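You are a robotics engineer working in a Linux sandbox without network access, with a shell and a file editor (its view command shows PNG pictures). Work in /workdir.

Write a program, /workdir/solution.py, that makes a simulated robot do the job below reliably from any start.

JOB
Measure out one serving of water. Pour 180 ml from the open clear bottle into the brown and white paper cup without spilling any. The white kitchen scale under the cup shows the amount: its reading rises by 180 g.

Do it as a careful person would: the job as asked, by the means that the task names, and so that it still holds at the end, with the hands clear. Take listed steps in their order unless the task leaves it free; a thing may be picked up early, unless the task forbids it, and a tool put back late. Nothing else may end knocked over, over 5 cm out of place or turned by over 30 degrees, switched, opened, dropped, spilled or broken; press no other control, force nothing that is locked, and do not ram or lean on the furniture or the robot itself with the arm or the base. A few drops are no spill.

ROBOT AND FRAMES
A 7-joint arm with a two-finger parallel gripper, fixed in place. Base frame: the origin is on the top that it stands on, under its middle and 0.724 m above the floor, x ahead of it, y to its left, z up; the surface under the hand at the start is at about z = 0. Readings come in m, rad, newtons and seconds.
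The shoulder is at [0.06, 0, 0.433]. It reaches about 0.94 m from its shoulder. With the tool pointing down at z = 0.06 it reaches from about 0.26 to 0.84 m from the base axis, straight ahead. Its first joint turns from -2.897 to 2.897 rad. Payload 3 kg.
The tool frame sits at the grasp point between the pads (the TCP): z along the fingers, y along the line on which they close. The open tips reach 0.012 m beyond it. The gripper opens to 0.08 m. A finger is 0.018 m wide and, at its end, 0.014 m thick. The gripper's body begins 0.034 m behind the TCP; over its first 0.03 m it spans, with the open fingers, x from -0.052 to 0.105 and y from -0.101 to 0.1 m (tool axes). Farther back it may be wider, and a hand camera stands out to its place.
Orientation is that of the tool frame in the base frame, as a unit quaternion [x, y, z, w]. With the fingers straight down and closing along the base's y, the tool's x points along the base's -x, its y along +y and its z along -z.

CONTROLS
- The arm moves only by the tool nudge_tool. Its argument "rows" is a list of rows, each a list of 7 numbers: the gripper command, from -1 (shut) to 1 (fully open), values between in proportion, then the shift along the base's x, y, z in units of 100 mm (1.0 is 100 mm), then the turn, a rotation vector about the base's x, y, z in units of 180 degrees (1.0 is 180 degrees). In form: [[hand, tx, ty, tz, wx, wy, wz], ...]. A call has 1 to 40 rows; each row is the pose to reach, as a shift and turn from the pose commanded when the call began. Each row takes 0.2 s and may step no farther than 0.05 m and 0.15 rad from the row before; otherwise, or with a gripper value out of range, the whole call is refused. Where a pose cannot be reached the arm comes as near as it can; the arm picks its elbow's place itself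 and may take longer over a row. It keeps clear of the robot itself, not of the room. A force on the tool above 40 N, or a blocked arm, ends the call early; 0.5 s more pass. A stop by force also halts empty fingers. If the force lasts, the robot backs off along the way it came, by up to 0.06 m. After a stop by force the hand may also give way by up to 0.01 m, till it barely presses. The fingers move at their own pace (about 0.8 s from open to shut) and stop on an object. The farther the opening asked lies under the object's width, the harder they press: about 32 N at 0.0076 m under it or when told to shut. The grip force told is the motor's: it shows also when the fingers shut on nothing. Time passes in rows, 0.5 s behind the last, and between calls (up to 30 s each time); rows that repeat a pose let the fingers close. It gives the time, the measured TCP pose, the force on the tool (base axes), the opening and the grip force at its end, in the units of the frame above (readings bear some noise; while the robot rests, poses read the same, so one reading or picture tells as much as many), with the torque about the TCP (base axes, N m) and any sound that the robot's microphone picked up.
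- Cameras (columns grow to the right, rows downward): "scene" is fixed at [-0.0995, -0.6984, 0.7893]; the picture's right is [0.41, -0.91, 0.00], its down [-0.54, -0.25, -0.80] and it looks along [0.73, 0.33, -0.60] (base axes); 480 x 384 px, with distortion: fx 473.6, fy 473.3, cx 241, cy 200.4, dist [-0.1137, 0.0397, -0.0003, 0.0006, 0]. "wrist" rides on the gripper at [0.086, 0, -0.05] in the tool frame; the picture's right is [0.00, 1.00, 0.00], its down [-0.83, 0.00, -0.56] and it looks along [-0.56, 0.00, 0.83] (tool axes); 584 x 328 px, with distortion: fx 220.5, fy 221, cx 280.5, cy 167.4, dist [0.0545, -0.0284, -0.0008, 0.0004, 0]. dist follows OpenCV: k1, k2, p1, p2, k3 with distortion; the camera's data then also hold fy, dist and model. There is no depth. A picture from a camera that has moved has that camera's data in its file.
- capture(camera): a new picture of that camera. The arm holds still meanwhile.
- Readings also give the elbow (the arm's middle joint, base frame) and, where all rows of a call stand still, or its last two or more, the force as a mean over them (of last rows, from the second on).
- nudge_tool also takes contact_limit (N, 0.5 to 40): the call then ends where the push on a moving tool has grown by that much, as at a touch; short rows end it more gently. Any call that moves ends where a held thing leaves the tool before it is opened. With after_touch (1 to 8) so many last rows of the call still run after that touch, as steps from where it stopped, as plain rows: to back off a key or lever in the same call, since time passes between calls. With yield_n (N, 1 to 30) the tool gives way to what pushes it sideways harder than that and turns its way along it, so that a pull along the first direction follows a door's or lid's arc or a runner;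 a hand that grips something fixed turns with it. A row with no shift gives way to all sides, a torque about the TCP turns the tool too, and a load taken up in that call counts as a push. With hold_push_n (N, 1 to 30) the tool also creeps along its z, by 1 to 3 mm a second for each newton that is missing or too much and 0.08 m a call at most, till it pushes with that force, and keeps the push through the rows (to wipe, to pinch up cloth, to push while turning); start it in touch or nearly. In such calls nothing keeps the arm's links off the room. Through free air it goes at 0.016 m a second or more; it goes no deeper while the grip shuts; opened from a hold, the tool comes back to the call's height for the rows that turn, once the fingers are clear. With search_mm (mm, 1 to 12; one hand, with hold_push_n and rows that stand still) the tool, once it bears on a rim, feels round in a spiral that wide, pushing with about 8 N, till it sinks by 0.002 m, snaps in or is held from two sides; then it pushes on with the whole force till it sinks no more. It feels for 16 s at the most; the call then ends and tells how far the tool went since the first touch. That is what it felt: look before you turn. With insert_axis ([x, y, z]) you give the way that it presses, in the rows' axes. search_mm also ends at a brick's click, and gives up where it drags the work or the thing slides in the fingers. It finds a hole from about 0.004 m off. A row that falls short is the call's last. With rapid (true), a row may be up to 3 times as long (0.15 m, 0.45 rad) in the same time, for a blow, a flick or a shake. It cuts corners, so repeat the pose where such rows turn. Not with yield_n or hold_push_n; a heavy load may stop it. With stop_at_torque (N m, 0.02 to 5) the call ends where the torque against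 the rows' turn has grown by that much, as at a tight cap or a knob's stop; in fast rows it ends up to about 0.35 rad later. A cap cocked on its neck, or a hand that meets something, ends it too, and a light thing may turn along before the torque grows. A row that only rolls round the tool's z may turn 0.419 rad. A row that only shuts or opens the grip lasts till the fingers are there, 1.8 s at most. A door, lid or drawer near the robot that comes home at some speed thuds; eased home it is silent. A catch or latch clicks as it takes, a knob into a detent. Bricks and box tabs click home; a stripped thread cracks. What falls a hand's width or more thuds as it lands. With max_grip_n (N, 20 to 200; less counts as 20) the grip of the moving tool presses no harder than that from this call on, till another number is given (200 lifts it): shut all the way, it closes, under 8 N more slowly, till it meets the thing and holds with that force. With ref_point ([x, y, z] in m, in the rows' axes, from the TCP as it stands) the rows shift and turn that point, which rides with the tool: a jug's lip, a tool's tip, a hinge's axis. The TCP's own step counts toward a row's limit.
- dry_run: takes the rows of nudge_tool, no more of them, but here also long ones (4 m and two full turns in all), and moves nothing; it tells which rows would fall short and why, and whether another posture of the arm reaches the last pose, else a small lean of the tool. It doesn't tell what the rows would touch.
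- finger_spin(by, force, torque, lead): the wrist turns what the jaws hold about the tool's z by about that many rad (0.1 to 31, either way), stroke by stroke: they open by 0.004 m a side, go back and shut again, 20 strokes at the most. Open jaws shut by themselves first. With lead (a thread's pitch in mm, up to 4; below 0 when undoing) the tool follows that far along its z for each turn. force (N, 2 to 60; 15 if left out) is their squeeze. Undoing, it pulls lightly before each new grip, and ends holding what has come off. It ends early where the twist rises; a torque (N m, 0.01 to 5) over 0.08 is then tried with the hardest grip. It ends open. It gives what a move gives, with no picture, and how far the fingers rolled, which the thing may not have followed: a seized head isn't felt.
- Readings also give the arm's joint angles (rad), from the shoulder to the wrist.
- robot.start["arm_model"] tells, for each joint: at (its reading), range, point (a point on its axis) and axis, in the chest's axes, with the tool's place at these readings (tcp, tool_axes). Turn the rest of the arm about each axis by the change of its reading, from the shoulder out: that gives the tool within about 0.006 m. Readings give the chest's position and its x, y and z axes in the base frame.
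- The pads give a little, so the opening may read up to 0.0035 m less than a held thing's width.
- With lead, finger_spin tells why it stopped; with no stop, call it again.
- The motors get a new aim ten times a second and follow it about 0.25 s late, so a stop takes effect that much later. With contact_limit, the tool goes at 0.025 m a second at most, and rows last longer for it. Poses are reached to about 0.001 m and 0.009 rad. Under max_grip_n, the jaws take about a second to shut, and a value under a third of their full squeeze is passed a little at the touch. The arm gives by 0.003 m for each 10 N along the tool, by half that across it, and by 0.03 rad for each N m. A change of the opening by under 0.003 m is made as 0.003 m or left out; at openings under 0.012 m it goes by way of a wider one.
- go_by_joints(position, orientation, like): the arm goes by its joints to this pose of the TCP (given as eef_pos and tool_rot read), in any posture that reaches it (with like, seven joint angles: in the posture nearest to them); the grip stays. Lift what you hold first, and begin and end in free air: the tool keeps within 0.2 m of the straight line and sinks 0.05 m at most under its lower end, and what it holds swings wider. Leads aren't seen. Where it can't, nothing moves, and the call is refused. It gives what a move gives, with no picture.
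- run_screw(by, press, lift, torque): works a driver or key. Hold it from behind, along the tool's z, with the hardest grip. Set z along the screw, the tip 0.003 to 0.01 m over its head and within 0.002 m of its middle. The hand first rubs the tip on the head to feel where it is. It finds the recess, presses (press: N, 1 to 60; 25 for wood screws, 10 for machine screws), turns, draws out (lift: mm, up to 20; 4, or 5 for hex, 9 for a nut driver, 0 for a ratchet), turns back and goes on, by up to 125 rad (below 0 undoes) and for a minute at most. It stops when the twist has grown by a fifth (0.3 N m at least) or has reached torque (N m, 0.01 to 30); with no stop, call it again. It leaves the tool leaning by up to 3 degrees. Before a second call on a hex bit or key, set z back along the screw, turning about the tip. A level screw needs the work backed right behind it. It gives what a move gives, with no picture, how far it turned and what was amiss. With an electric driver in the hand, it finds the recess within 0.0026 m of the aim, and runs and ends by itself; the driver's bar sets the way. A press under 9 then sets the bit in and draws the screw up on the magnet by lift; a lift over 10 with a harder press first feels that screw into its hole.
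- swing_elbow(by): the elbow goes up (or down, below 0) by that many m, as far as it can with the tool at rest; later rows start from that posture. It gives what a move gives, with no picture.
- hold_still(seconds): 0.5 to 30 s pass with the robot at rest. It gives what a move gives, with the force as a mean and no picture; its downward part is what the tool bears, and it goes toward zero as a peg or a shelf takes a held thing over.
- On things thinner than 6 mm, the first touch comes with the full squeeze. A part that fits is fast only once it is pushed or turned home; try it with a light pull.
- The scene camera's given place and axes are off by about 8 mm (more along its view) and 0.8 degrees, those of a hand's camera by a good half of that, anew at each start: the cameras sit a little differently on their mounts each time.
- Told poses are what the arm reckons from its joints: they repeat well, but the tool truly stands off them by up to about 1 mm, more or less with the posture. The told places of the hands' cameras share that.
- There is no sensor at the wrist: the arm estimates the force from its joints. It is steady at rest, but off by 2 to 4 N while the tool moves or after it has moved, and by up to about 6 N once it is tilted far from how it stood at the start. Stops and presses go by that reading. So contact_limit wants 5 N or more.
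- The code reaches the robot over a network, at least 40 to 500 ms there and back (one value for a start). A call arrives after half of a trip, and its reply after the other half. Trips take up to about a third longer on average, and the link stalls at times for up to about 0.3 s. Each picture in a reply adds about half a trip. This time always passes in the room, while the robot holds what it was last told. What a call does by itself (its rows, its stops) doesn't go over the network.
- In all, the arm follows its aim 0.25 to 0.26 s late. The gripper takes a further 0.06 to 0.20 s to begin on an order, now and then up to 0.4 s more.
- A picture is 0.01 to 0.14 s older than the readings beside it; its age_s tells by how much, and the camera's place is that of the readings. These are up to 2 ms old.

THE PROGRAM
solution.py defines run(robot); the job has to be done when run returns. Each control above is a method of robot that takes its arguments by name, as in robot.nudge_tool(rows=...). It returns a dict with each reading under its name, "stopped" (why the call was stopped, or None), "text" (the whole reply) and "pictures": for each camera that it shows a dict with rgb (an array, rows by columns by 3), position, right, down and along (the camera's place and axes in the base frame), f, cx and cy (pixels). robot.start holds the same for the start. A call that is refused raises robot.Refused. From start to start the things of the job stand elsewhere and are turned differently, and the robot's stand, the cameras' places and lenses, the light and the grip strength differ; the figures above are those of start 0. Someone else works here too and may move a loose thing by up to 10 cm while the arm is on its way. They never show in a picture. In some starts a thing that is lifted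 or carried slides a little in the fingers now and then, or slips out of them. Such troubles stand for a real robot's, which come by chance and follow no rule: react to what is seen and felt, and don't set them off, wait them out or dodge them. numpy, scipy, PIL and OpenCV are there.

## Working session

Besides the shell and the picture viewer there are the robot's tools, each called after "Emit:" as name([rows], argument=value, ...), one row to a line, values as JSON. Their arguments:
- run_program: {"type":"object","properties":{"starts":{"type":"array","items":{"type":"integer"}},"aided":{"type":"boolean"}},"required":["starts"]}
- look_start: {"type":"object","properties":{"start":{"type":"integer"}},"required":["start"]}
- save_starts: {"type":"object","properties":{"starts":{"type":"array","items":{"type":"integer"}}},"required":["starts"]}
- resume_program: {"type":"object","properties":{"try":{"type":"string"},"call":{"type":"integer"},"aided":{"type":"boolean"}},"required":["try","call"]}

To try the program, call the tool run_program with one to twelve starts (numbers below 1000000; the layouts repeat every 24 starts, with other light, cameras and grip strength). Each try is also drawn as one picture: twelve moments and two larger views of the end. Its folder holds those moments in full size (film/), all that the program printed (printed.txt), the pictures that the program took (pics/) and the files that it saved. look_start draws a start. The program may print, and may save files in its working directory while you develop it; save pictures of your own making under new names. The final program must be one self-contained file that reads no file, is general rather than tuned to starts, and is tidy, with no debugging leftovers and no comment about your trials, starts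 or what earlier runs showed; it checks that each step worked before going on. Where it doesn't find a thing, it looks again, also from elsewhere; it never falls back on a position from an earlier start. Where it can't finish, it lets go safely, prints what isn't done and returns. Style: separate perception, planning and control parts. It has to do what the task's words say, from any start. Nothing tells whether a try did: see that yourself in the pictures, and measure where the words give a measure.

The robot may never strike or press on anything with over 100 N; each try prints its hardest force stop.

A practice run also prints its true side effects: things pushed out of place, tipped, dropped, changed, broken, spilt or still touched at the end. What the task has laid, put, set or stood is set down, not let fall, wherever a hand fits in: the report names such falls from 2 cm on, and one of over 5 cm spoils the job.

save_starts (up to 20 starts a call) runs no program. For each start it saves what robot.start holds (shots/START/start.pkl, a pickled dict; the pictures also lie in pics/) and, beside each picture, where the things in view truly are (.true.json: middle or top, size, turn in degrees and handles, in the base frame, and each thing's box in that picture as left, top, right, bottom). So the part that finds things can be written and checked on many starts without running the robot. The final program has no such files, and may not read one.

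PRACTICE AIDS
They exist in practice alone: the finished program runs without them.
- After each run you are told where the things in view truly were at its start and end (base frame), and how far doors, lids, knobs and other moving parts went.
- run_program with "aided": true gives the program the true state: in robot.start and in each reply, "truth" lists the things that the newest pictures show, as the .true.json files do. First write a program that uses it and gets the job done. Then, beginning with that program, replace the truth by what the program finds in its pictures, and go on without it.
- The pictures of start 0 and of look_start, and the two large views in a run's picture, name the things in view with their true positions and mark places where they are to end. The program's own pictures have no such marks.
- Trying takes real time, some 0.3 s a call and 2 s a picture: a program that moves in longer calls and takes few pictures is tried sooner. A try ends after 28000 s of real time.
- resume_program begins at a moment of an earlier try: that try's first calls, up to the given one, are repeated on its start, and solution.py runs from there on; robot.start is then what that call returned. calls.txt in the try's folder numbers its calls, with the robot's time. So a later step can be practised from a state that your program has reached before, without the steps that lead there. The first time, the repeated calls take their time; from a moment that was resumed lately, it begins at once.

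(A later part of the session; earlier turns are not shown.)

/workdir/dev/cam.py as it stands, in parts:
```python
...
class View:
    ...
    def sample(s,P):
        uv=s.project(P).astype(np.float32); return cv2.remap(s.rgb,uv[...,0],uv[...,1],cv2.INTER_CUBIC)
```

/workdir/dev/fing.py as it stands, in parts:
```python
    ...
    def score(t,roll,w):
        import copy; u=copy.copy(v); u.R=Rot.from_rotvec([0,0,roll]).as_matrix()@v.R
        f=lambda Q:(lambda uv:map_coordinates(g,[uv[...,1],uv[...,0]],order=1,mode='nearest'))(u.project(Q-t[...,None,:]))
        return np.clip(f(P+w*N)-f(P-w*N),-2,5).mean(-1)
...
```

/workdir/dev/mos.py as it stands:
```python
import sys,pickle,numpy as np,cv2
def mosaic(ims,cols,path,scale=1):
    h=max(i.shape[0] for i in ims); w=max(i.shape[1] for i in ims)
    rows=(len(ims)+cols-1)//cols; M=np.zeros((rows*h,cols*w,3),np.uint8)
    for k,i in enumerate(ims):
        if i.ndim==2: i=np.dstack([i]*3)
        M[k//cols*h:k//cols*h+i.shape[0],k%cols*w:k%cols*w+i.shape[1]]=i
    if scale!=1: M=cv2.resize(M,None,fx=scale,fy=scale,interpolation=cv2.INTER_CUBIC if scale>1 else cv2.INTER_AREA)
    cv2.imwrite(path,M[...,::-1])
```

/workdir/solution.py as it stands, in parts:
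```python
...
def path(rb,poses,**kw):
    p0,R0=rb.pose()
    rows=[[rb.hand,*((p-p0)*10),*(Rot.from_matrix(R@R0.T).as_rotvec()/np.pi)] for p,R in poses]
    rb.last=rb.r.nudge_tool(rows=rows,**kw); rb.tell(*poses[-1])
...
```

```bash
cd /workdir; sed -n '/^def base_clear/,/^def run/p' solution.py; cat > /tmp/a.py <<'E'
import sys; sys.path.insert(0,'dev')
from mos import *
ims=[]
for s in (1,2,3,10,14,20):
    S=pickle.load(open(f'runs/006_start{s}/shots.pkl','rb'))
    print(s,len(S))
    ims+=[x['pictures']['wrist']['rgb'] for x in S[:5]]
mosaic(ims,5,'/tmp/m.png',0.68)
print(S[0]['truth']); print(S[0]['reading'].keys()); print({k:v for k,v in S[0]['pictures']['wrist'].items() if k!='rgb'})
E
python3 /tmp/a.py
```

```text
def base_clear(b,az):
    a=np.array([np.cos(az),np.sin(az)]); P=b[:2]-np.linspace(.1,.29,8)[:,None]*a
    box=np.linalg.norm(P-np.clip(P,[-.2,-.125],[.15,.23]),axis=1)
    return box.min()-0.05
def plan(A,b,h):
    rad=np.arctan2(b[1],b[0]-0.06)
    for al in sorted(range(-40,31,5),key=lambda a:abs(a-9) if a<=15 else a+10):
        az=rad+d(al); a=np.array([np.cos(az),np.sin(az),0]); R=side(az)
        if base_clear(b,az)<0.025: continue
        q=[rad+0.8,1.0,-0.5,2.3,-2.5,1.5,0.5]; ok=True
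        for p in (b+h*Z,b-0.04*a+h*Z,b-0.04*a+0.27*Z,b-0.04*a+0.33*Z):
            q,o=A.ik(p,R,q,it=150,margin=0.08); ok&=o
        if ok: print('alpha',al,np.round(q,2)); return az,a,R,q
def run(robot):
1 6
2 5
3 5
10 6
14 6
20 5
[{'name': 'water bottle', 'centre': [0.74, 0.057, 0.107], 'size': [0.064, 0.064, 0.213], 'yaw': -4.0, 'tilt': 0, 'foot_top_z': [0.0, 0.213]}, {'name': 'paper cup', 'centre': [0.974, 0.008, 0.074], 'size': [0.09, 0.088, 0.112], 'yaw': 0.0, 'tilt': 0, 'foot_top_z': [0.018, 0.13]}, {'name': 'reversi disc', 'centre': [0.454, 0.254, 0.057], 'size': [0.034, 0.034, 0.006], 'yaw': 141.0, 'tilt': 0, 'foot_top_z': [0.054, 0.06]}, {'name': 'reversi disc', 'centre': [0.413, 0.251, 0.057], 'size': [0.034, 0.034, 0.006], 'yaw': 67.0, 'tilt': 0, 'foot_top_z': [0.054, 0.06]}, {'name': 'reversi disc', 'centre': [0.499, 0.255, 0.057], 'size': [0.034, 0.034, 0.006], 'yaw': 178.0, 'tilt': 0, 'foot_top_z': [0.054, 0.06]}, {'name': 'reversi disc', 'centre': [0.37, 0.254, 0.057], 'size': [0.034, 0.034, 0.006], 'yaw': 30.0, 'tilt': 0, 'foot_top_z': [0.054, 0.06]}, {'name': 'hand gel cap', 'centre': [0.73, 0.158, 0.081], 'size': [0.036, 0.036, 0.029], 'yaw': 20.0, 'tilt': 0, 'foot_top_z': [0.066, 0.096]}]
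dict_keys(['stopped', 'text', 'time', 'eef_pos', 'tool_rot', 'wrist_force', 'wrist_torque', 'width', 'grasp_force', 'joint angles', 'elbow', "joints allow a turn about the tool's z of", 'chest position', 'chest axes', 'truth', 'pictures'])
{'position': array([0.3654, 0.0019, 0.4354]), 'right': array([-0.0055,  1.    , -0.0014]), 'down': array([0.7151, 0.005 , 0.699 ]), 'along': array([ 0.699 ,  0.0028, -0.7151]), 'f': 220.5, 'cx': 280.5, 'cy': 167.4, 'fy': 221.0, 'dist': array([ 0.0545, -0.0284, -0.0008,  0.0004,  0.    ]), 'model': 'radial', 'age_s': 0.018}
```

View /tmp/m.png

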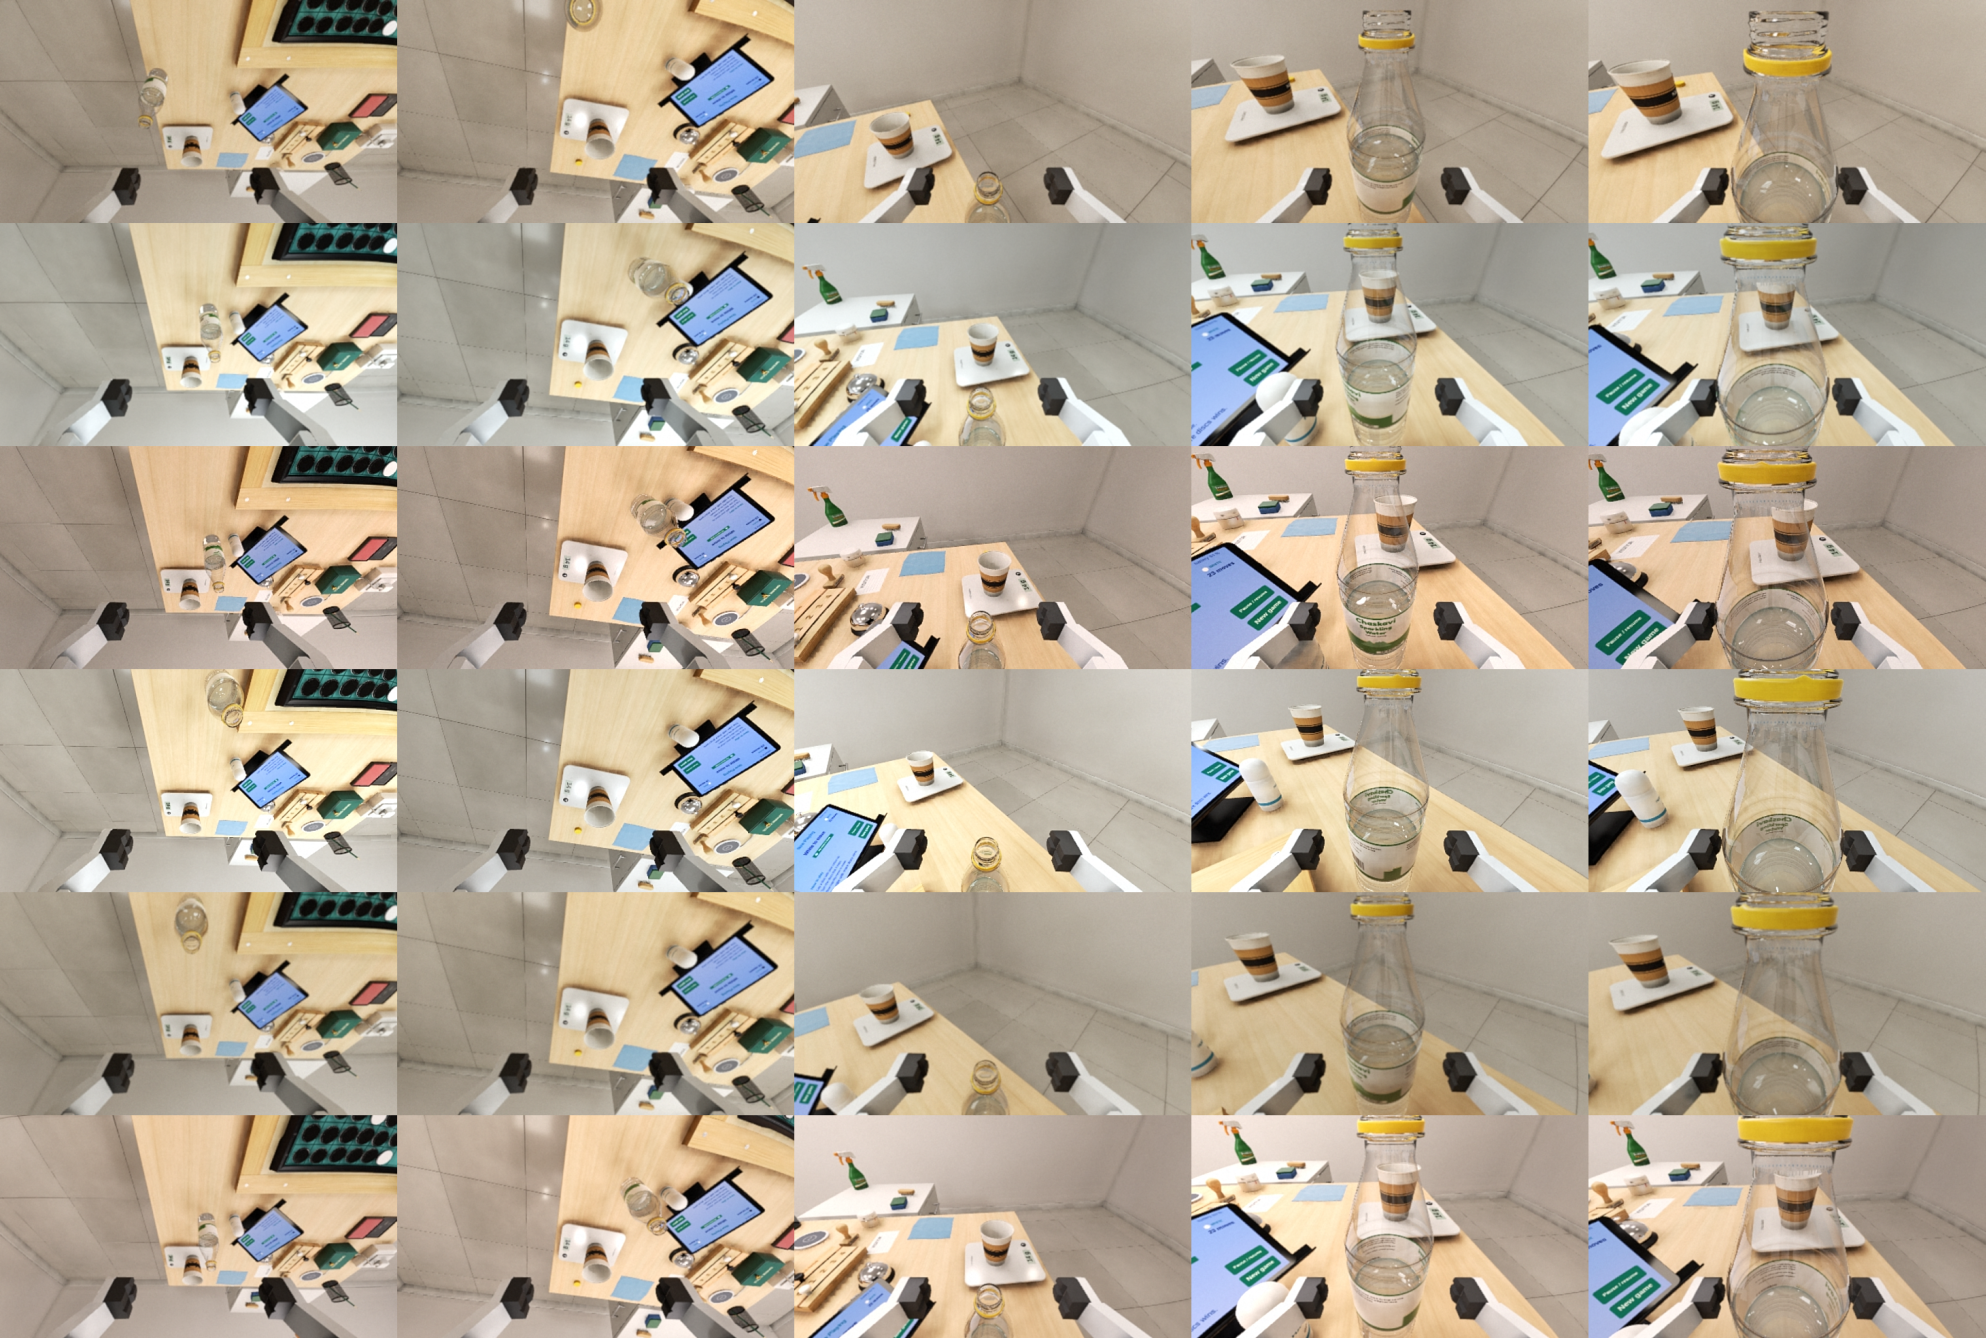

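```bash
cd /workdir; cat > /tmp/a.py <<'E'
import sys; sys.path.insert(0,'dev')
from mos import *; from cam import *
S=pickle.load(open('runs/005_start7/shots.pkl','rb'))
W=[x['pictures']['wrist'] for x in S if 'wrist' in x['pictures']]
print(len(W))
ims=[W[i]['rgb'] for i in (0,1,2,20,40,len(W)-1)]
mosaic(ims,3,'/tmp/m.png',1.1)
ims=[]
for s in (1,2,3,10,14,20):
    S=pickle.load(open(f'runs/006_start{s}/shots.pkl','rb'))
    T={t['name']:t for x in S for t in x['truth']}
    if s==1: print([ (k,v['centre'],v['size'],v['yaw']) for k,v in T.items() if 'scale' in k or 'cup' in k])
    c=np.array(T['paper cup']['centre']); yaw=0 if s==20 else np.radians(-45)
    g=np.stack(np.meshgrid(np.arange(-.13,.13,.0008),np.arange(.13,-.16,-.0008)),-1)
    P=np.dstack([c[0]+g[...,0]*np.cos(yaw)-g[...,1]*np.sin(yaw),c[1]+g[...,0]*np.sin(yaw)+g[...,1]*np.cos(yaw),0*g[...,0]+.018])
    ims.append([View(S[k]['pictures']['wrist']).sample(P) for k in (0,1,2)])
mosaic([ims[i][k] for k in range(3) for i in range(6)],6,'/tmp/m2.png',1)
E
python3 /tmp/a.py
```

```text
58Traceback (most recent call last):
  File "/tmp/a.py", line 12, in <module>
    if s==1: print([ (k,v['centre'],v['size'],v['yaw']) for k,v in T.items() if 'scale' in k or 'cup' in k])
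                                    ~^^^^^^^^
KeyError: 'size'
```

View /tmp/m.png

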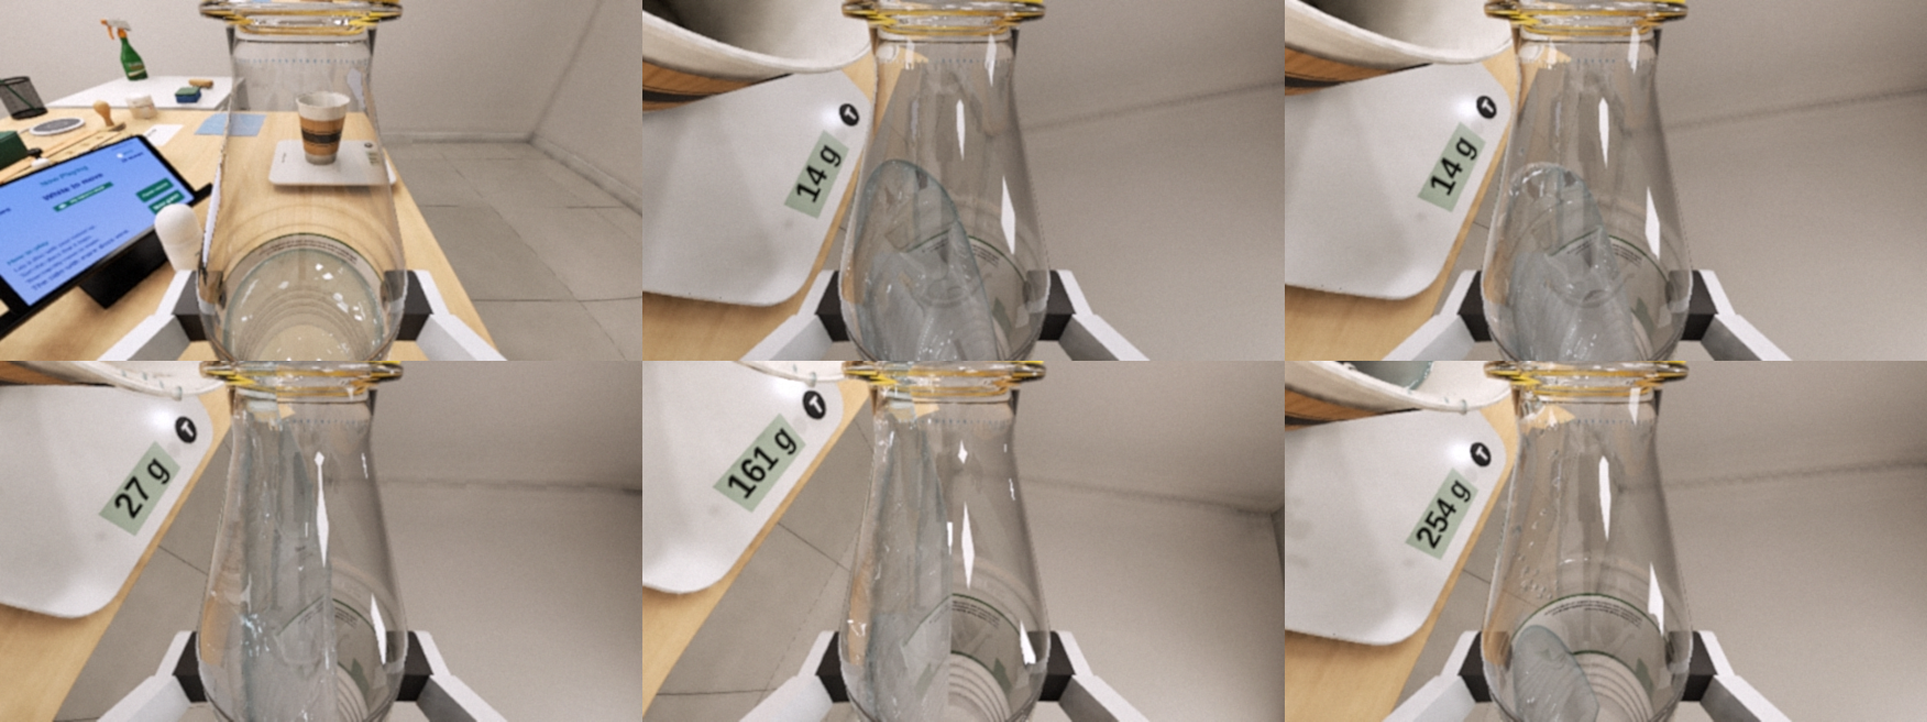

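View /tmp/m2.png

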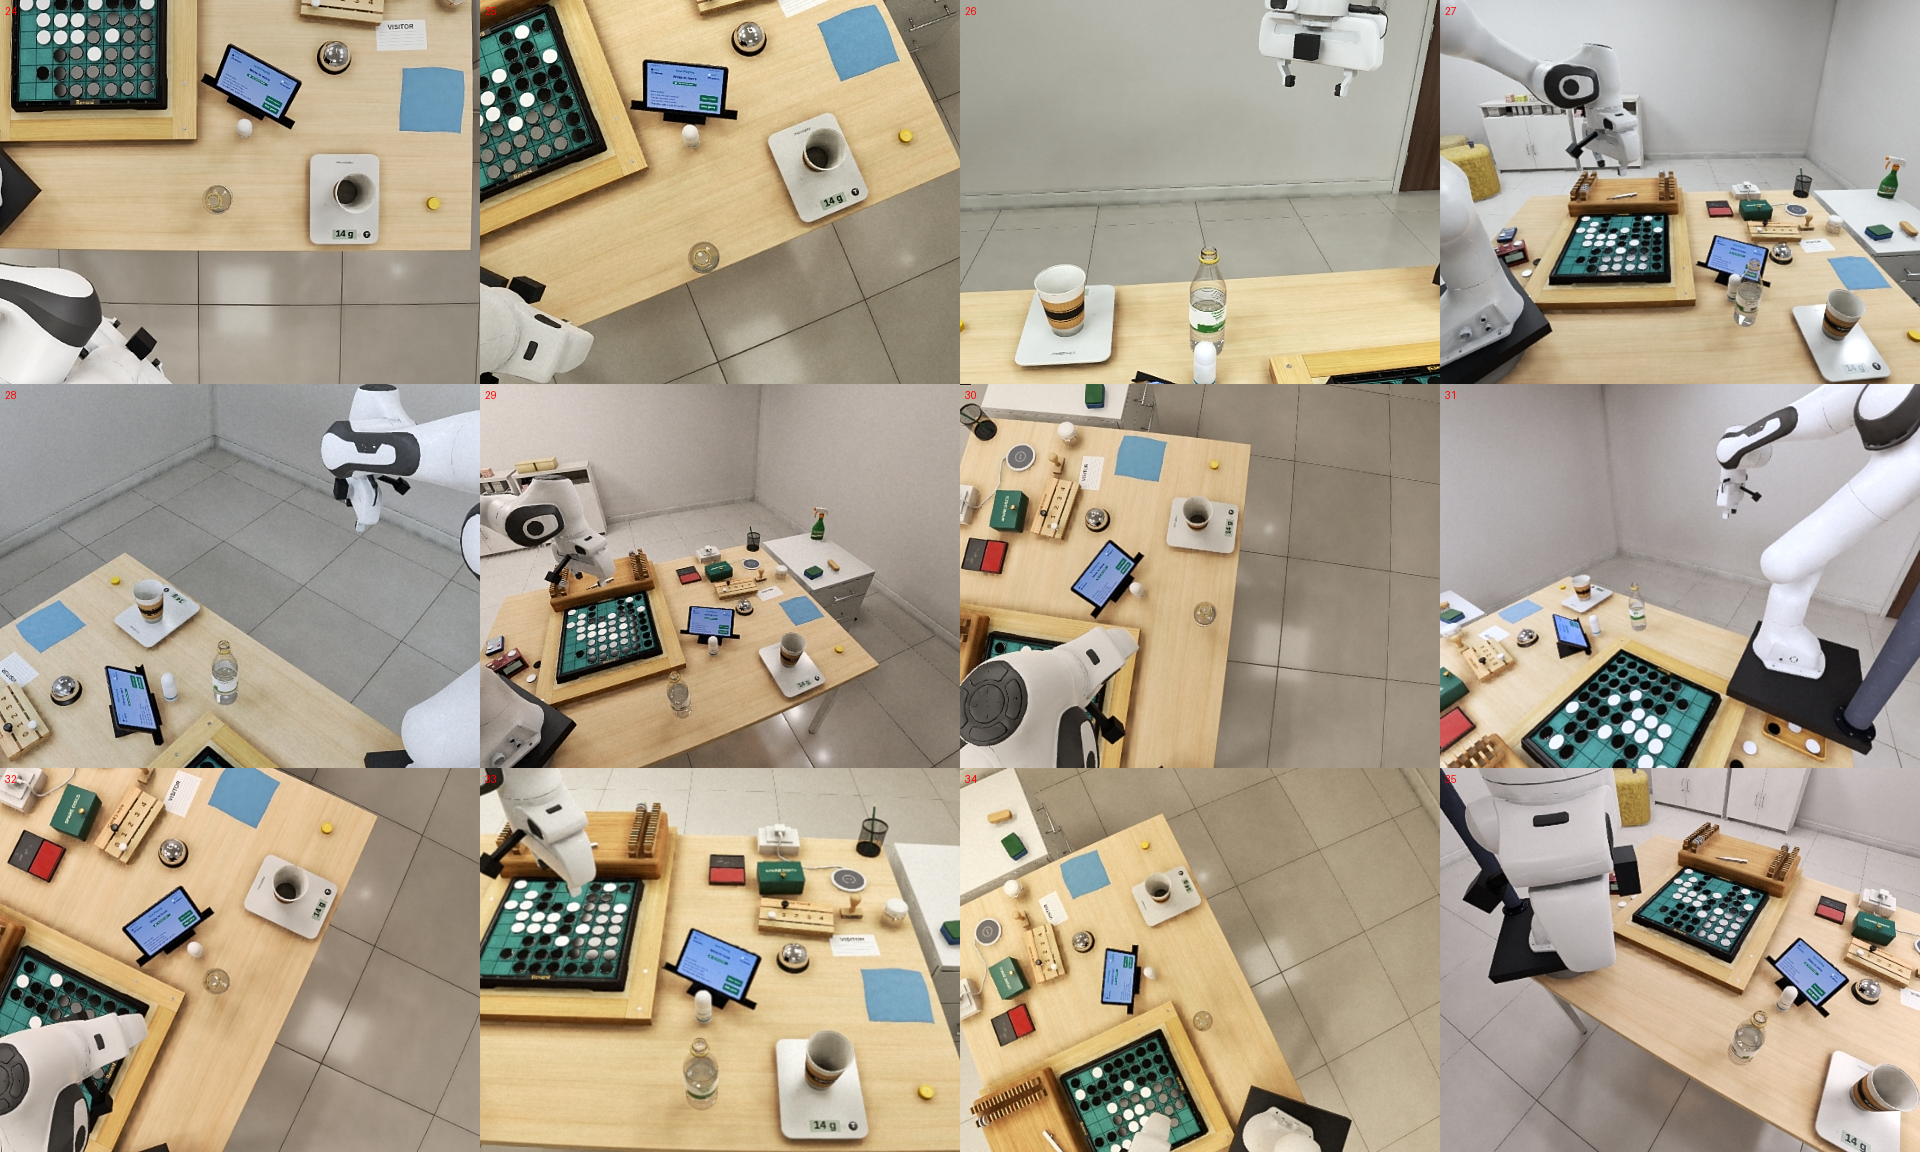

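```bash
cd /workdir; sed -i "s/    if s==1: print.*/    if s==1: print([v for k,v in T.items() if 'scale' in k or 'cup' in k])/" /tmp/a.py; python3 /tmp/a.py
```

```text
58
[{'name': 'paper cup', 'centre': [0.659, -0.648, 0.074], 'size': [0.09, 0.088, 0.112], 'yaw': -45.0, 'tilt': 0, 'foot_top_z': [0.018, 0.13]}, {'name': 'kitchen scale', 'centre': [0.646, -0.66, 0.009], 'size': [0.17, 0.22, 0.018], 'yaw': -45.0, 'tilt': 0, 'foot_top_z': [0.0, 0.018]}, {'name': 'kitchen scale tare button', 'centre': [0.624, -0.76, 0.019], 'handles': [[0.624, -0.76, 0.021]], 'moves': 'slides', 'axis': [0.0, 0.0, -1.0], 'now': -0.0, 'shut_open': [0.0, 0.002]}]
```

View /tmp/m2.png

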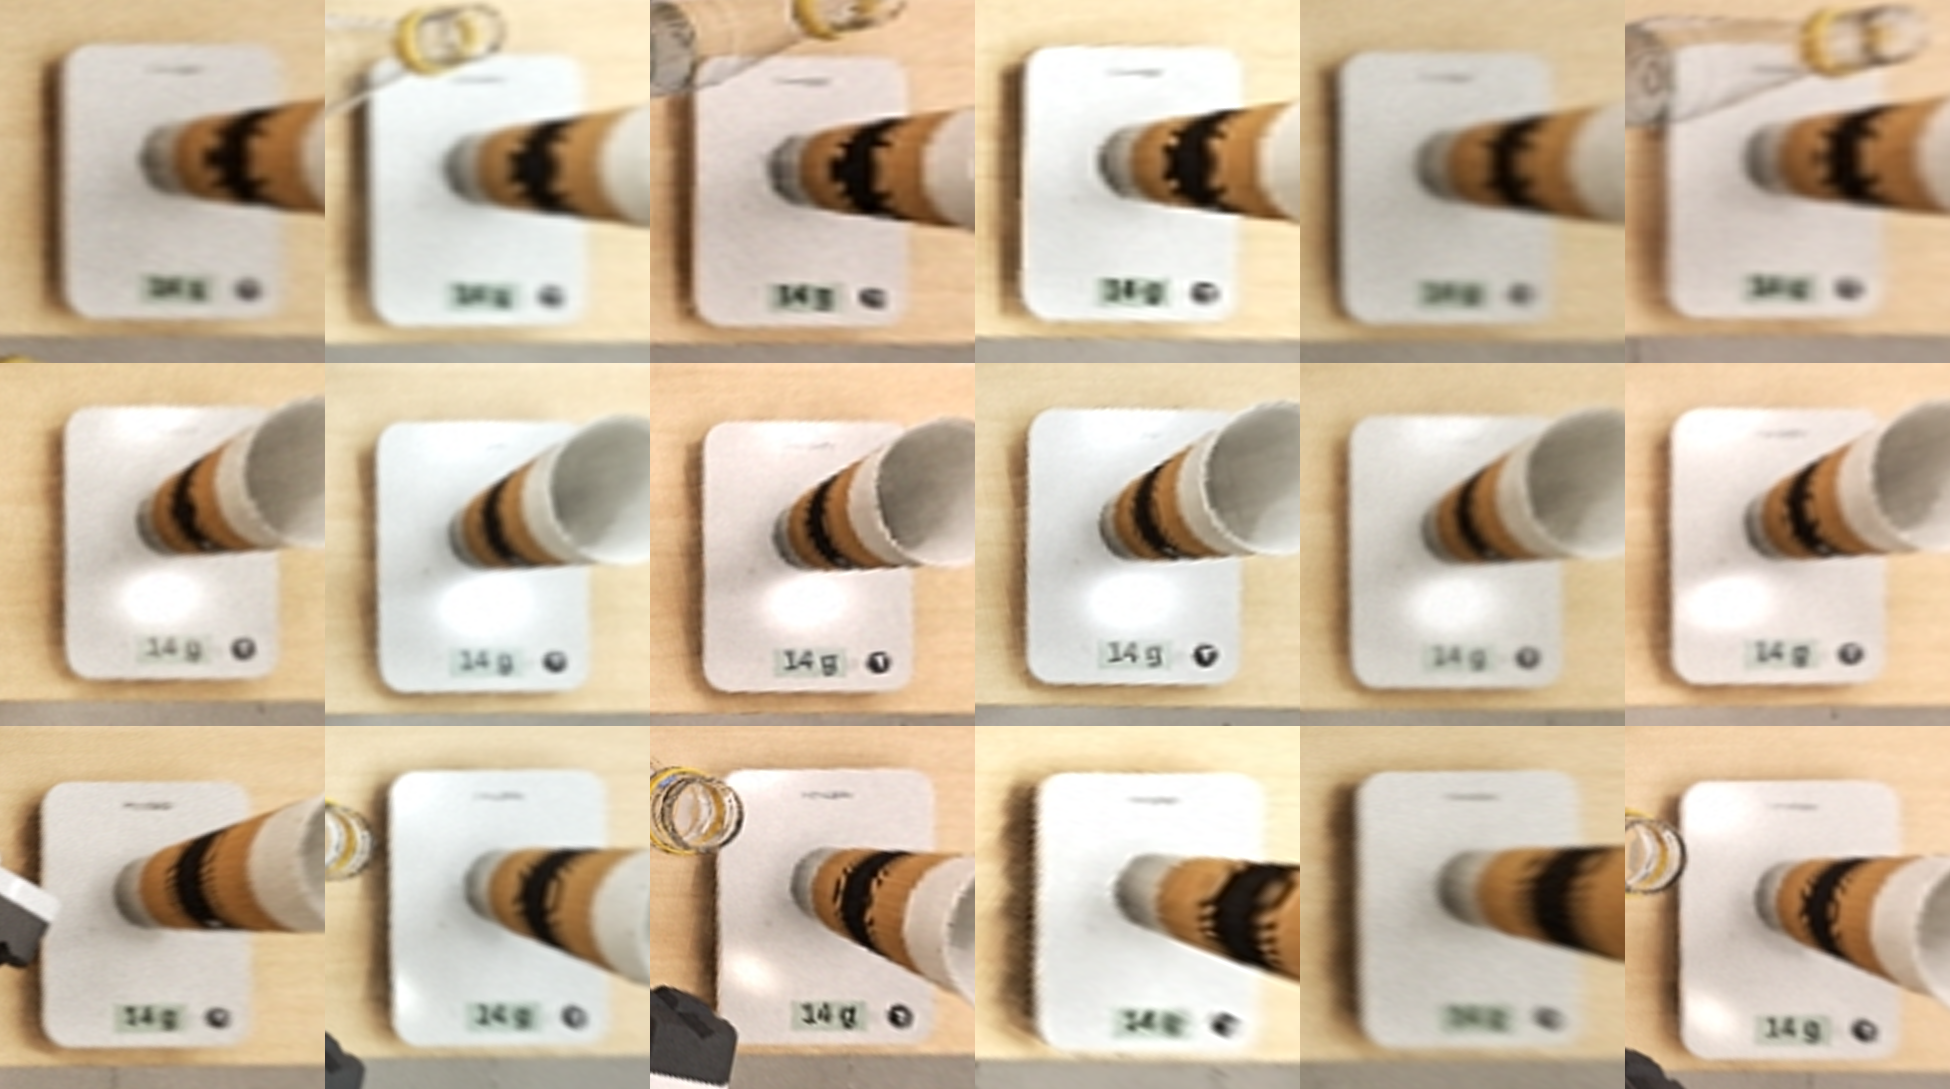

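```bash
cd /workdir; cat > dev/per.py <<'E'
import cv2
import numpy as np
from scipy.spatial.transform import Rotation

UP = np.array([0.0, 0.0, 1.0])
SCALE_TOP = 0.018
SCALE_HALF = (0.085, 0.11)
DISPLAY_AT, DISPLAY_HALF = np.array([0.0, -0.086]), (0.030, 0.012)
BUTTON_AT, BUTTON_RADIUS = np.array([0.055, -0.086]), 0.009
CUP_Z, CUP_RADIUS = (0.018, 0.130), (0.029, 0.045)
CUP_BANDS = (0.041, 0.067, 0.083, 0.108)
RING_RADIUS, RING_Z, RING_HALF = 0.0155, 0.1962, 0.0028
PAD_OUTLINE = np.array([(-49.53,7.31),(-39.32,7.31),(-37.73,5.42),(-37.5,3.6),(-35.39,1.83),(-34.06,-0.71),(-33.44,-5.59),(-34.73,-8.1),(-33.43,-10.18),(-33.41,-15.41),(-40.17,-15.48),(-48.62,-8.04),(-49.83,-7.76)])*1e-3
PAD_FACE = 0.005
DARKER = np.array([-1.0, -1.0, -1.0]) / 3
WARMER = np.array([1.0, 0.0, -1.0])
YELLOWER = np.array([0.0, 1.0, -1.0])
GREENER = np.array([-0.5, 1.0, -0.5])

def unit(v):
    return v / np.maximum(np.linalg.norm(v, axis=-1, keepdims=True), 1e-9)

def level(angle):
    angle = np.asarray(angle, float)
    return np.stack([np.cos(angle), np.sin(angle), np.zeros_like(angle)], -1)

def turn(vector):
    return Rotation.from_rotvec(vector).as_matrix()

def grid(*axes):
    return np.stack(np.meshgrid(*axes, indexing="ij"), -1).reshape(-1, len(axes))

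class View:
    def __init__(self, picture, shift=np.zeros(3), twist=np.eye(3)):
        self.rgb = np.asarray(picture["rgb"], np.float32)
        self.log = np.log(cv2.GaussianBlur(self.rgb, (0, 0), 0.7) + 25)
        axes = np.array([picture["right"], picture["down"], picture["along"]], float)
        self.origin = picture["position"] + shift @ axes
        self.axes = twist @ axes
        self.focal = np.array([picture["f"], picture.get("fy", picture["f"])])
        self.centre = np.array([picture["cx"], picture["cy"]])
        self.dist = picture.get("dist", np.zeros(5))
        self.size = np.array(self.rgb.shape[1::-1])

    def project(self, points):
        local = (points - self.origin) @ self.axes.T
        depth = np.maximum(local[..., 2], 1e-4)
        x, y = local[..., 0] / depth, local[..., 1] / depth
        r2 = x * x + y * y
        r2 = np.where(r2 < 1.3 * np.sum((self.size / 2 / self.focal) ** 2), r2, np.nan)
        k1, k2, p1, p2, k3 = self.dist
        radial = 1 + r2 * (k1 + r2 * (k2 + r2 * k3))
        return np.stack([x * radial + 2 * p1 * x * y + p2 * (r2 + 2 * x * x),
                         y * radial + 2 * p2 * x * y + p1 * (r2 + 2 * y * y)], -1) * self.focal + self.centre

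    def colours(self, pixels):
        flat = np.nan_to_num(pixels, nan=-9).astype(np.float32).reshape(-1, 2)
        table = np.resize(flat, (len(flat) // 1024 + 1, 1024, 2))
        values = cv2.remap(self.log, table, None, cv2.INTER_LINEAR, borderValue=(np.nan,) * 3)
        return values.reshape(-1, 3)[:len(flat)].reshape(*pixels.shape[:-1], 3)

    def edge(self, points, inward, step, reach):
        """Mean strength (-1..1) of the colour step expected across contour points (last axis but one)."""
        at = self.project(points)
        across = (self.project(points + 1e-4 * inward) - at) / 1e-4
        gap = unit(across) * np.maximum(1.0, reach * np.linalg.norm(across, axis=-1, keepdims=True))
        change = (self.colours(at + gap) - self.colours(at - gap)) @ step
        return np.nan_to_num(np.tanh(change)).mean(-1)

def agreement(edges):
    return (np.mean(edges, 0) + np.min(edges, 0)) / 2

def search(score, centre, span, step, finest=2e-4):
    """Coarse-to-fine maximum of score(candidates, reach); returns the place and its score."""
    offsets = grid(*[step * np.arange(-round(s / step), round(s / step) + 1) for s in span])
    while True:
        candidates = centre + offsets
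        values = np.concatenate([score(part, 0.7 * step) for part in np.array_split(candidates, len(candidates) // 4000 + 1)])
        centre = candidates[np.argmax(values)]
        if step < finest:
            return centre, values.max()
        step /= 2
        offsets = grid(*[step * np.arange(-2, 3) * (s > 0) for s in span])

def bearing(view, places):
    towards = view.origin[:2] - places[:, :2]
    return np.arctan2(towards[:, 1], towards[:, 0])[:, None], np.linalg.norm(towards, axis=1)[:, None]

def cup_radius(z):
    return CUP_RADIUS[0] + (z - CUP_Z[0]) * np.diff(CUP_RADIUS)[0] / np.diff(CUP_Z)[0]

def cup_score(view, places, reach, count=9):
    facing, distance = bearing(view, places)
    limb = np.arccos(np.clip(cup_radius(view.origin[2]) / distance, 0, 1))
    foot = np.pad(places, ((0, 0), (0, 1)))[:, None]
    out = level(facing + limb * np.linspace(-0.8, 0.8, count))
    slant = UP + out * (cup_radius(1) - cup_radius(0))
    steps = (3 * WARMER, 2 * DARKER, -2 * DARKER, -3 * WARMER)
    edges = [view.edge(foot + cup_radius(z) * out + z * UP, slant, step, reach) for z, step in zip(CUP_BANDS, steps)]
    z = np.linspace(CUP_BANDS[0], CUP_BANDS[3], count + 2)[1:-1, None]
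    for side in (-1, 1):
        out = level(facing + side * limb)
        edges.append(view.edge(foot + cup_radius(z) * out + z * UP, -out, 2 * DARKER + WARMER, reach))
    return agreement(edges)

def ring_score(view, centres, reach, count=9, axis=UP, R=RING_RADIUS, H=RING_HALF):
    towards = view.origin - centres
    rise = towards @ axis
    flat = towards - rise[:, None] * axis
    front = unit(flat)[:, None]
    aside = np.cross(axis, front)
    limb = np.arccos(np.clip(R / np.linalg.norm(flat, axis=1), 0, 1))[:, None, None]
    around = lambda angle: np.cos(angle) * front + np.sin(angle) * aside
    middle = centres[:, None]
    out = around(limb * np.linspace(-0.9, 0.9, count)[:, None])
    edges = [view.edge(middle + R * out + sign * H * axis, -sign * axis, 3 * YELLOWER, reach) for sign in (-1, 1)]
    height = np.linspace(-0.6, 0.6, 3)[:, None] * H * axis
    for side in (-1, 1):
        out = around(side * limb)
        edges.append(view.edge(middle + R * out + height, -out, 3 * YELLOWER, reach))
    return agreement(edges)

def outline(corners, spacing):
    """Points along a clockwise polygon with their inward normals, side by side."""
    sides = []
    for a, b in zip(corners, np.roll(corners, -1, 0)):
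        count = max(1, int(np.linalg.norm(b - a) / spacing))
        points = a + (np.arange(count)[:, None] + 0.5) / count * (b - a)
        sides.append(np.c_[points, np.tile(unit(b - a)[::-1] * (1, -1), (count, 1))])
    return np.vstack(sides)

def rectangle(centre, half):
    return centre + np.array([(-1, -1), (-1, 1), (1, 1), (1, -1)]) * half

LEVER = 0.05
def on_scale(poses, xy):
    yaw = poses[:, 2:] / LEVER
    return xy[:, :1] * level(yaw) + xy[:, 1:] * level(yaw + np.pi / 2)

def panel_score(view, poses, reach):
    """poses: display centre x, y and yaw * LEVER."""
    middle = np.c_[poses[:, :2], np.full(len(poses), SCALE_TOP)][:, None]
    rim = level(np.linspace(0, 2 * np.pi, 12, endpoint=False))[:, :2]
    parts = ((outline(rectangle(0, DISPLAY_HALF), 0.006), 4 * DARKER + 8 * GREENER),
             (np.c_[BUTTON_AT - DISPLAY_AT + BUTTON_RADIUS * rim, -rim], 3 * DARKER))
    return agreement([view.edge(middle + on_scale(poses, part[:, :2]), on_scale(poses, part[:, 2:]), step, reach) for part, step in parts])
E
cat > dev/data.py <<'E'
import sys; sys.path.insert(0,'/workdir/dev')
import pickle, numpy as np, time
from mos import mosaic
np.set_printoptions(precision=2,suppress=True,linewidth=220)
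STARTS=(1,2,3,4,5,9,10,11,14,18,20,22)
def load(s):
    S=pickle.load(open(f'/workdir/runs/006_start{s}/shots.pkl','rb'))
    st=pickle.load(open(f'/workdir/shots/{s}/start.pkl','rb'))
    T={t['name']:t for x in S[:4] for t in x['truth']}
    return st,S,T
E
cat > /tmp/a.py <<'E'
exec(open('dev/data.py').read())
from per import *
X,poly=pickle.load(open('/tmp/fing.pkl','rb')); X=X.copy(); X[:,:3]-=X[:,:3].mean(0); print(X[:,3].mean())
for s in STARTS:
    st,S,T=load(s)
    R=Rotation.from_quat(st['tool_rot']).as_matrix(); p=st['pictures']['wrist']; A=np.array([p['right'],p['down'],p['along']])
    sh=A@R@X[s,:3]*1e-3; tw=A@R@turn([0,0,-X[s,3]*0.01])@R.T@A.T
    c=np.array(T['paper cup']['centre'][:2]); b=np.array(T['water bottle']['centre'][:2])
    print(s,'shift cam',sh*1e3)
    for name,kw in (('raw',{}),('cal',dict(shift=sh,twist=tw))):
        V=[View(x['pictures']['wrist'],**kw) for x in S[:5]]
        o=[]
        for v in V[:3]:
            x,f=search(lambda P,r:cup_score(v,P,r),c,(.03,.03),.005); o+=[(x-c)*1e3,round(f,2)]
        for v in V:
            x,f=search(lambda P,r:ring_score(v,P,r),np.r_[b,RING_Z],(.03,.03,0),.003); o+=[(x[:2]-b)*1e3,round(f,2)]
        print('  ',name,*[np.round(i,1) if np.ndim(i) else i for i in o])
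E
time python3 /tmp/a.py
```

```text
0.15478058360154198
1 shift cam [-4.97 -6.85 -8.92]
   raw [ 8.  -3.4] 0.61 [ 7.3 -1.4] 0.54 [-11.6   6.7] 0.57 [11.4 -6.7] 0.33 [ 3.9 -9.9] 0.03 [-1.1 -1.1] 0.42 [-2.1 24.4] 0.1 [-7.1  9. ] 0.09
   cal [-1.1  0. ] 0.62 [-1.2 -0.5] 0.55 [1.4 4.1] 0.62 [ 1.3 -3.9] 0.33 [23.8  0.7] 0.03 [25.9 15.6] 0.09 [ 11.1 -18.8] 0.23 [ 6.7 -9. ] 0.12
2 shift cam [ 2.7   4.12 -4.76]
   raw [-7.8  2.5] 0.59 [-7.2 -1.9] 0.52 [ 8.9 -4.7] 0.62 [-5.2  0. ] 0.24 [-10.9  -8.6] 0.06 [ 3.  -0.9] 0.04 [ 19.3 -29.4] 0.06 [ 21.  -26.6] 0.07
   cal [2.2 0.5] 0.6 [ 0.  -0.9] 0.54 [ 1.6 -0.8] 0.61 [ 3.4 -0.7] 0.24 [-6.2 -3.6] 0.07 [-4.1  3. ] 0.05 [  7.5 -13.7] 0.09 [ 12.4 -17.6] 0.11
3 shift cam [ 4.39  1.9  -4.24]
   raw [-11.1   3.1] 0.65 [-7.8 -2.8] 0.61 [10.3 -5.3] 0.69 [-6.8 -1.1] 0.33 [-3.9 -5.8] 0.21 [18.2 17.6] 0.08 [ 31.5 -28.3] 0.05 [ 21.6 -26.4] 0.03
   cal [-4.2  3.9] 0.66 [-3.  0.] 0.62 [ 4.2 -4.5] 0.69 [0.2 0. ] 0.34 [ 3.  -2.4] 0.15 [17.6 19.5] 0.12 [30.9 20.3] 0.0 [ 22.9 -19.7] 0.06
4 shift cam [ 3.89 -0.   -9.51]
   raw [-8.4 -6.4] 0.58 [-4.7 -8.3] 0.52 [7.3 1.6] 0.59 [-0.7 -8.3] 0.17 [ 4.1 -9.9] 0.13 [ 8.6 -2.8] 0.35 [ 7.7 -4.5] 0.21 [ 7.7 -3.9] 0.19
   cal [-7.  -9.2] 0.6 [-3.6 -7.7] 0.53 [3.9 0.2] 0.6 [ 1.1 -5.1] 0.14 [ 5.8 -0.9] 0.13 [ 2.1 22.3] 0.09 [ 18.9 -18.2] 0.25 [ 9.  -9.2] 0.15
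5 shift cam [3.9  4.31 0.44]
   raw [-13.6   0.3] 0.6 [-11.4  -3.6] 0.53 [ 9.1 -8. ] 0.67 [-6.  -3.2] 0.24 [-35.6 -35.6] 0.0 [ 2.8 -1.1] 0.05 [-30.9  -6.9] 0.0 [ 2.8 17.8] 0.04
   cal [-5.5 -1.9] 0.61 [-4.7 -3.3] 0.54 [ 0.5 -2.5] 0.65 [ 0.  -3.7] 0.22 [-35.6 -35.6] 0.0 [-30.  -3.] 0.11 [-21.2  28.9] -0.03 [ 10.1 -35.6] 0.02
9 shift cam [ 0.2   2.59 -9.  ]
   raw [-14.5   8.1] 0.63 [-9.2  1.3] 0.57 [ 6.9 -2.7] 0.66 [-6.6  4.7] 0.34 [ 0.9 26.8] 0.08 [-19.1  -5.1] 0.14 [ 7.3 -7.9] 0.4 [ 6.6 -6.4] 0.23
   cal [-11.1   1.9] 0.66 [-6.7 -1.9] 0.59 [7.  3.4] 0.67 [-3.9 -0.6] 0.35 [ 2.1 28.3] 0.08 [-21.6   1.7] 0.13 [ 14.8 -19.1] 0.24 [  9.2 -10.1] 0.2
10 shift cam [-4.09  1.04  1.42]
   raw [-2.8  3.4] 0.67 [-2.3  1.9] 0.6 [ 5.9 -9.1] 0.73 [-8.6 25.1] 0.1 [-35.6 -35.6] 0.0 [26.1 10.3] 0.09 [34.1  5.1] -0.0 [28.3 24.7] 0.05
   cal [-7.8 -3.3] 0.67 [-5.  -4.4] 0.6 [12.8 -9.5] 0.73 [-6.  -0.2] 0.07 [-35.6 -35.6] 0.0 [24.9 15.2] 0.1 [-33.6  35.6] 0.0 [  4.3 -35.6] 0.04
11 shift cam [ 0.44  0.87 16.8 ]
   raw [ 5.  -3.8] 0.59 [ 1.6 -0.3] 0.53 [-0.6  0.3] 0.63 [21.  12.4] 0.07 [-9.4  2.4] 0.06 [-6.  11.3] 0.08 [-24.9  20.6] 0.01 [-3.  22.5] 0.04
   cal [-0.3 -4.2] 0.57 [-0.2 -3.9] 0.51 [-0.8 -4.4] 0.6 [21.7 12.4] 0.07 [9.7 6.7] 0.07 [11.1 17.8] 0.08 [ 10.1 -24.9] 0.08 [  3.9 -28.1] 0.04
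14 shift cam [-1.38  0.46 -1.15]
   raw [-8.3  6.2] 0.56 [-4.8  1.4] 0.51 [ 6.2 -3.4] 0.63 [ 0.7 -0.2] 0.13 [-35.6 -35.6] 0.0 [-18.8   9. ] 0.07 [-26.6  31.7] 0.0 [ -8.2 -30.4] 0.08
   cal [-6.9  5.9] 0.56 [-4.4  1.2] 0.51 [4.4 0. ] 0.62 [-5.6 17.2] 0.06 [-35.6 -35.6] 0.0 [-20.8   9.8] 0.07 [-27.4  24.6] 0.0 [ -2.8 -32.3] 0.05
18 shift cam [ 3.33 -1.17 -3.87]
   raw [-12.2   2.2] 0.62 [-8.3 -3.3] 0.28 [ 3.9 -1.2] 0.51 [-4.3 -1.1] 0.35 [-1.3 -3.9] 0.27 [ 5.6 -2.4] 0.43 [ 4.3 -1.1] 0.3 [ 4.5 -1.5] 0.27
   cal [-10.5   5.6] 0.63 [-7.3  0.3] 0.28 [ 1.2 -1.6] 0.52 [-2.4  1.1] 0.35 [-0.7 -0.4] 0.27 [-23.8  -3.4] 0.13 [ 11.1 -15.2] 0.26 [ 4.5 -7.3] 0.21
20 shift cam [-3.64  2.39  4.01]
   raw [-8.   3.6] 0.62 [-6.9  0.9] 0.57 [ 2.  -7.2] 0.64 [-0.9  4.3] 0.3 [16.3 26.1] 0.12 [-15.  -24.6] 0.07 [-26.8  32.4] 0.09 [11.2 33.6] 0.09
   cal [-5.3  0.5] 0.62 [-3.8 -2.3] 0.57 [ 0.  -3.1] 0.63 [1.7 0.8] 0.3 [20.2 22.1] 0.11 [16.3  3.4] 0.07 [31.1 -0.8] 0.06 [25.1  1.1] 0.07
22 shift cam [-0.41 -3.36  4.21]
   raw [ 8.  -5.5] 0.66 [ 5.6 -3.8] 0.6 [-4.2  6.6] 0.66 [12.8 -0.8] 0.34 [3.8 0.8] 0.14 [-13.5  -0.2] 0.08 [31.5 -3.8] 0.07 [ 35.6 -10.5] 0.12
   cal [0.3 0.6] 0.64 [-0.6 -1.4] 0.58 [1.9 3.4] 0.66 [3.7 0.6] 0.34 [ 0.4 -0.2] 0.23 [-5.4  5.4] 0.09 [-26.1  29.8] 0.1 [35.6  0. ] 0.06
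real	0m3.606s
user	0m3.149s
sys	0m0.264s
```

```bash
cd /workdir; cat > /tmp/a.py <<'E'
exec(open('dev/data.py').read())
from per import *
X,poly=pickle.load(open('/tmp/fing.pkl','rb')); X=X.copy(); X[:,:3]-=X[:,:3].mean(0)
ims=[]
for s in STARTS:
    st,S,T=load(s)
    R=Rotation.from_quat(st['tool_rot']).as_matrix(); p=st['pictures']['wrist']; A=np.array([p['right'],p['down'],p['along']])
    sh=A@R@X[s,:3]*1e-3; tw=A@R@turn([0,0,-X[s,3]*0.01])@R.T@A.T
    b=np.array(T['water bottle']['centre'][:2])
    V=[View(x['pictures']['wrist'],shift=sh,twist=tw) for x in S[:5]]
    o=[]
    for k,v in enumerate(V[2:]):
        x,f=search(lambda P,r:ring_score(v,P,r),np.r_[b,RING_Z],(.015,.015,.015),.003); o+=[(x-np.r_[b,0])*1e3,round(f,2)]
        if s in (1,2,9,22):
            im=cv2.resize(v.rgb.astype(np.uint8),None,fx=3,fy=3,interpolation=cv2.INTER_CUBIC)
            for sg in (-1,1):
                for u in v.project(x+RING_RADIUS*level(np.linspace(0,6.28,30))+sg*RING_HALF*UP):
                    if np.isfinite(u).all(): cv2.circle(im,tuple(np.round(u*3+1).astype(int).tolist()),2,(255,0,0),-1)
            u=(v.project(x)*3).astype(int); y0=int(np.clip(u[1]-150,0,984-300)); ims.append(im[y0:y0+300,u[0]-300:u[0]+300])
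    print(s,*[np.round(i,1) if np.ndim(i) else i for i in o])
mosaic(ims,3,'/tmp/m.png')
E
time python3 /tmp/a.py
```

```text
1 [  2.2   3.9 207.6] 0.43 [  4.5  -1.9 200.7] 0.47 [  3.9  -0.4 201.3] 0.4
2 [ -2.6   2.4 207.8] 0.43 [  3.   -3.6 198.8] 0.39 [  0.4  -0.6 197.9] 0.26
3 [ -0.2  -0.9 206. ] 0.5 [  5.4  -8.4 200.7] 0.44 [  3.6  -6.2 200.7] 0.24
4 [ -1.3   0.4 206.3] 0.37 [  5.8  -7.7 199.2] 0.43 [  1.7  -4.1 199.2] 0.31
5 [ -2.4   1.7 209. ] 0.41 [ -0.7  -4.7 198.5] 0.31 [  0.6  -7.5 199.4] 0.21
9 [  3.    6.7 207.8] 0.44 [  3.4   0.8 199.2] 0.38 [  4.3  -1.7 198.5] 0.31
10 [  4.5   3.8 206.7] 0.48 [  3.7  -7.5 200.7] 0.38 [  3.   -2.6 200.7] 0.26
11 [ -0.4   0.  202.8] 0.35 [  5.4 -17.6 196.2] 0.07 [  0.9   4.5 183.3] 0.05
14 [  0.9   1.3 207.1] 0.38 [  2.4  -7.5 200.9] 0.44 [  1.7  -2.6 200.7] 0.21
18 [  0.2   0.4 205. ] 0.45 [  0.6  -1.1 198.8] 0.34 [  1.1  -2.6 198.8] 0.32
20 [ -2.8  -2.1 205.8] 0.44 [  6.4  -2.8 199.2] 0.35 [ 17.6 -11.4 198.6] 0.25
22 [ -1.9   2.3 207.4] 0.46 [  5.4   3.9 200.7] 0.35 [  4.3   4.1 201.1] 0.22
real	0m1.590s
user	0m1.455s
sys	0m0.182s
```

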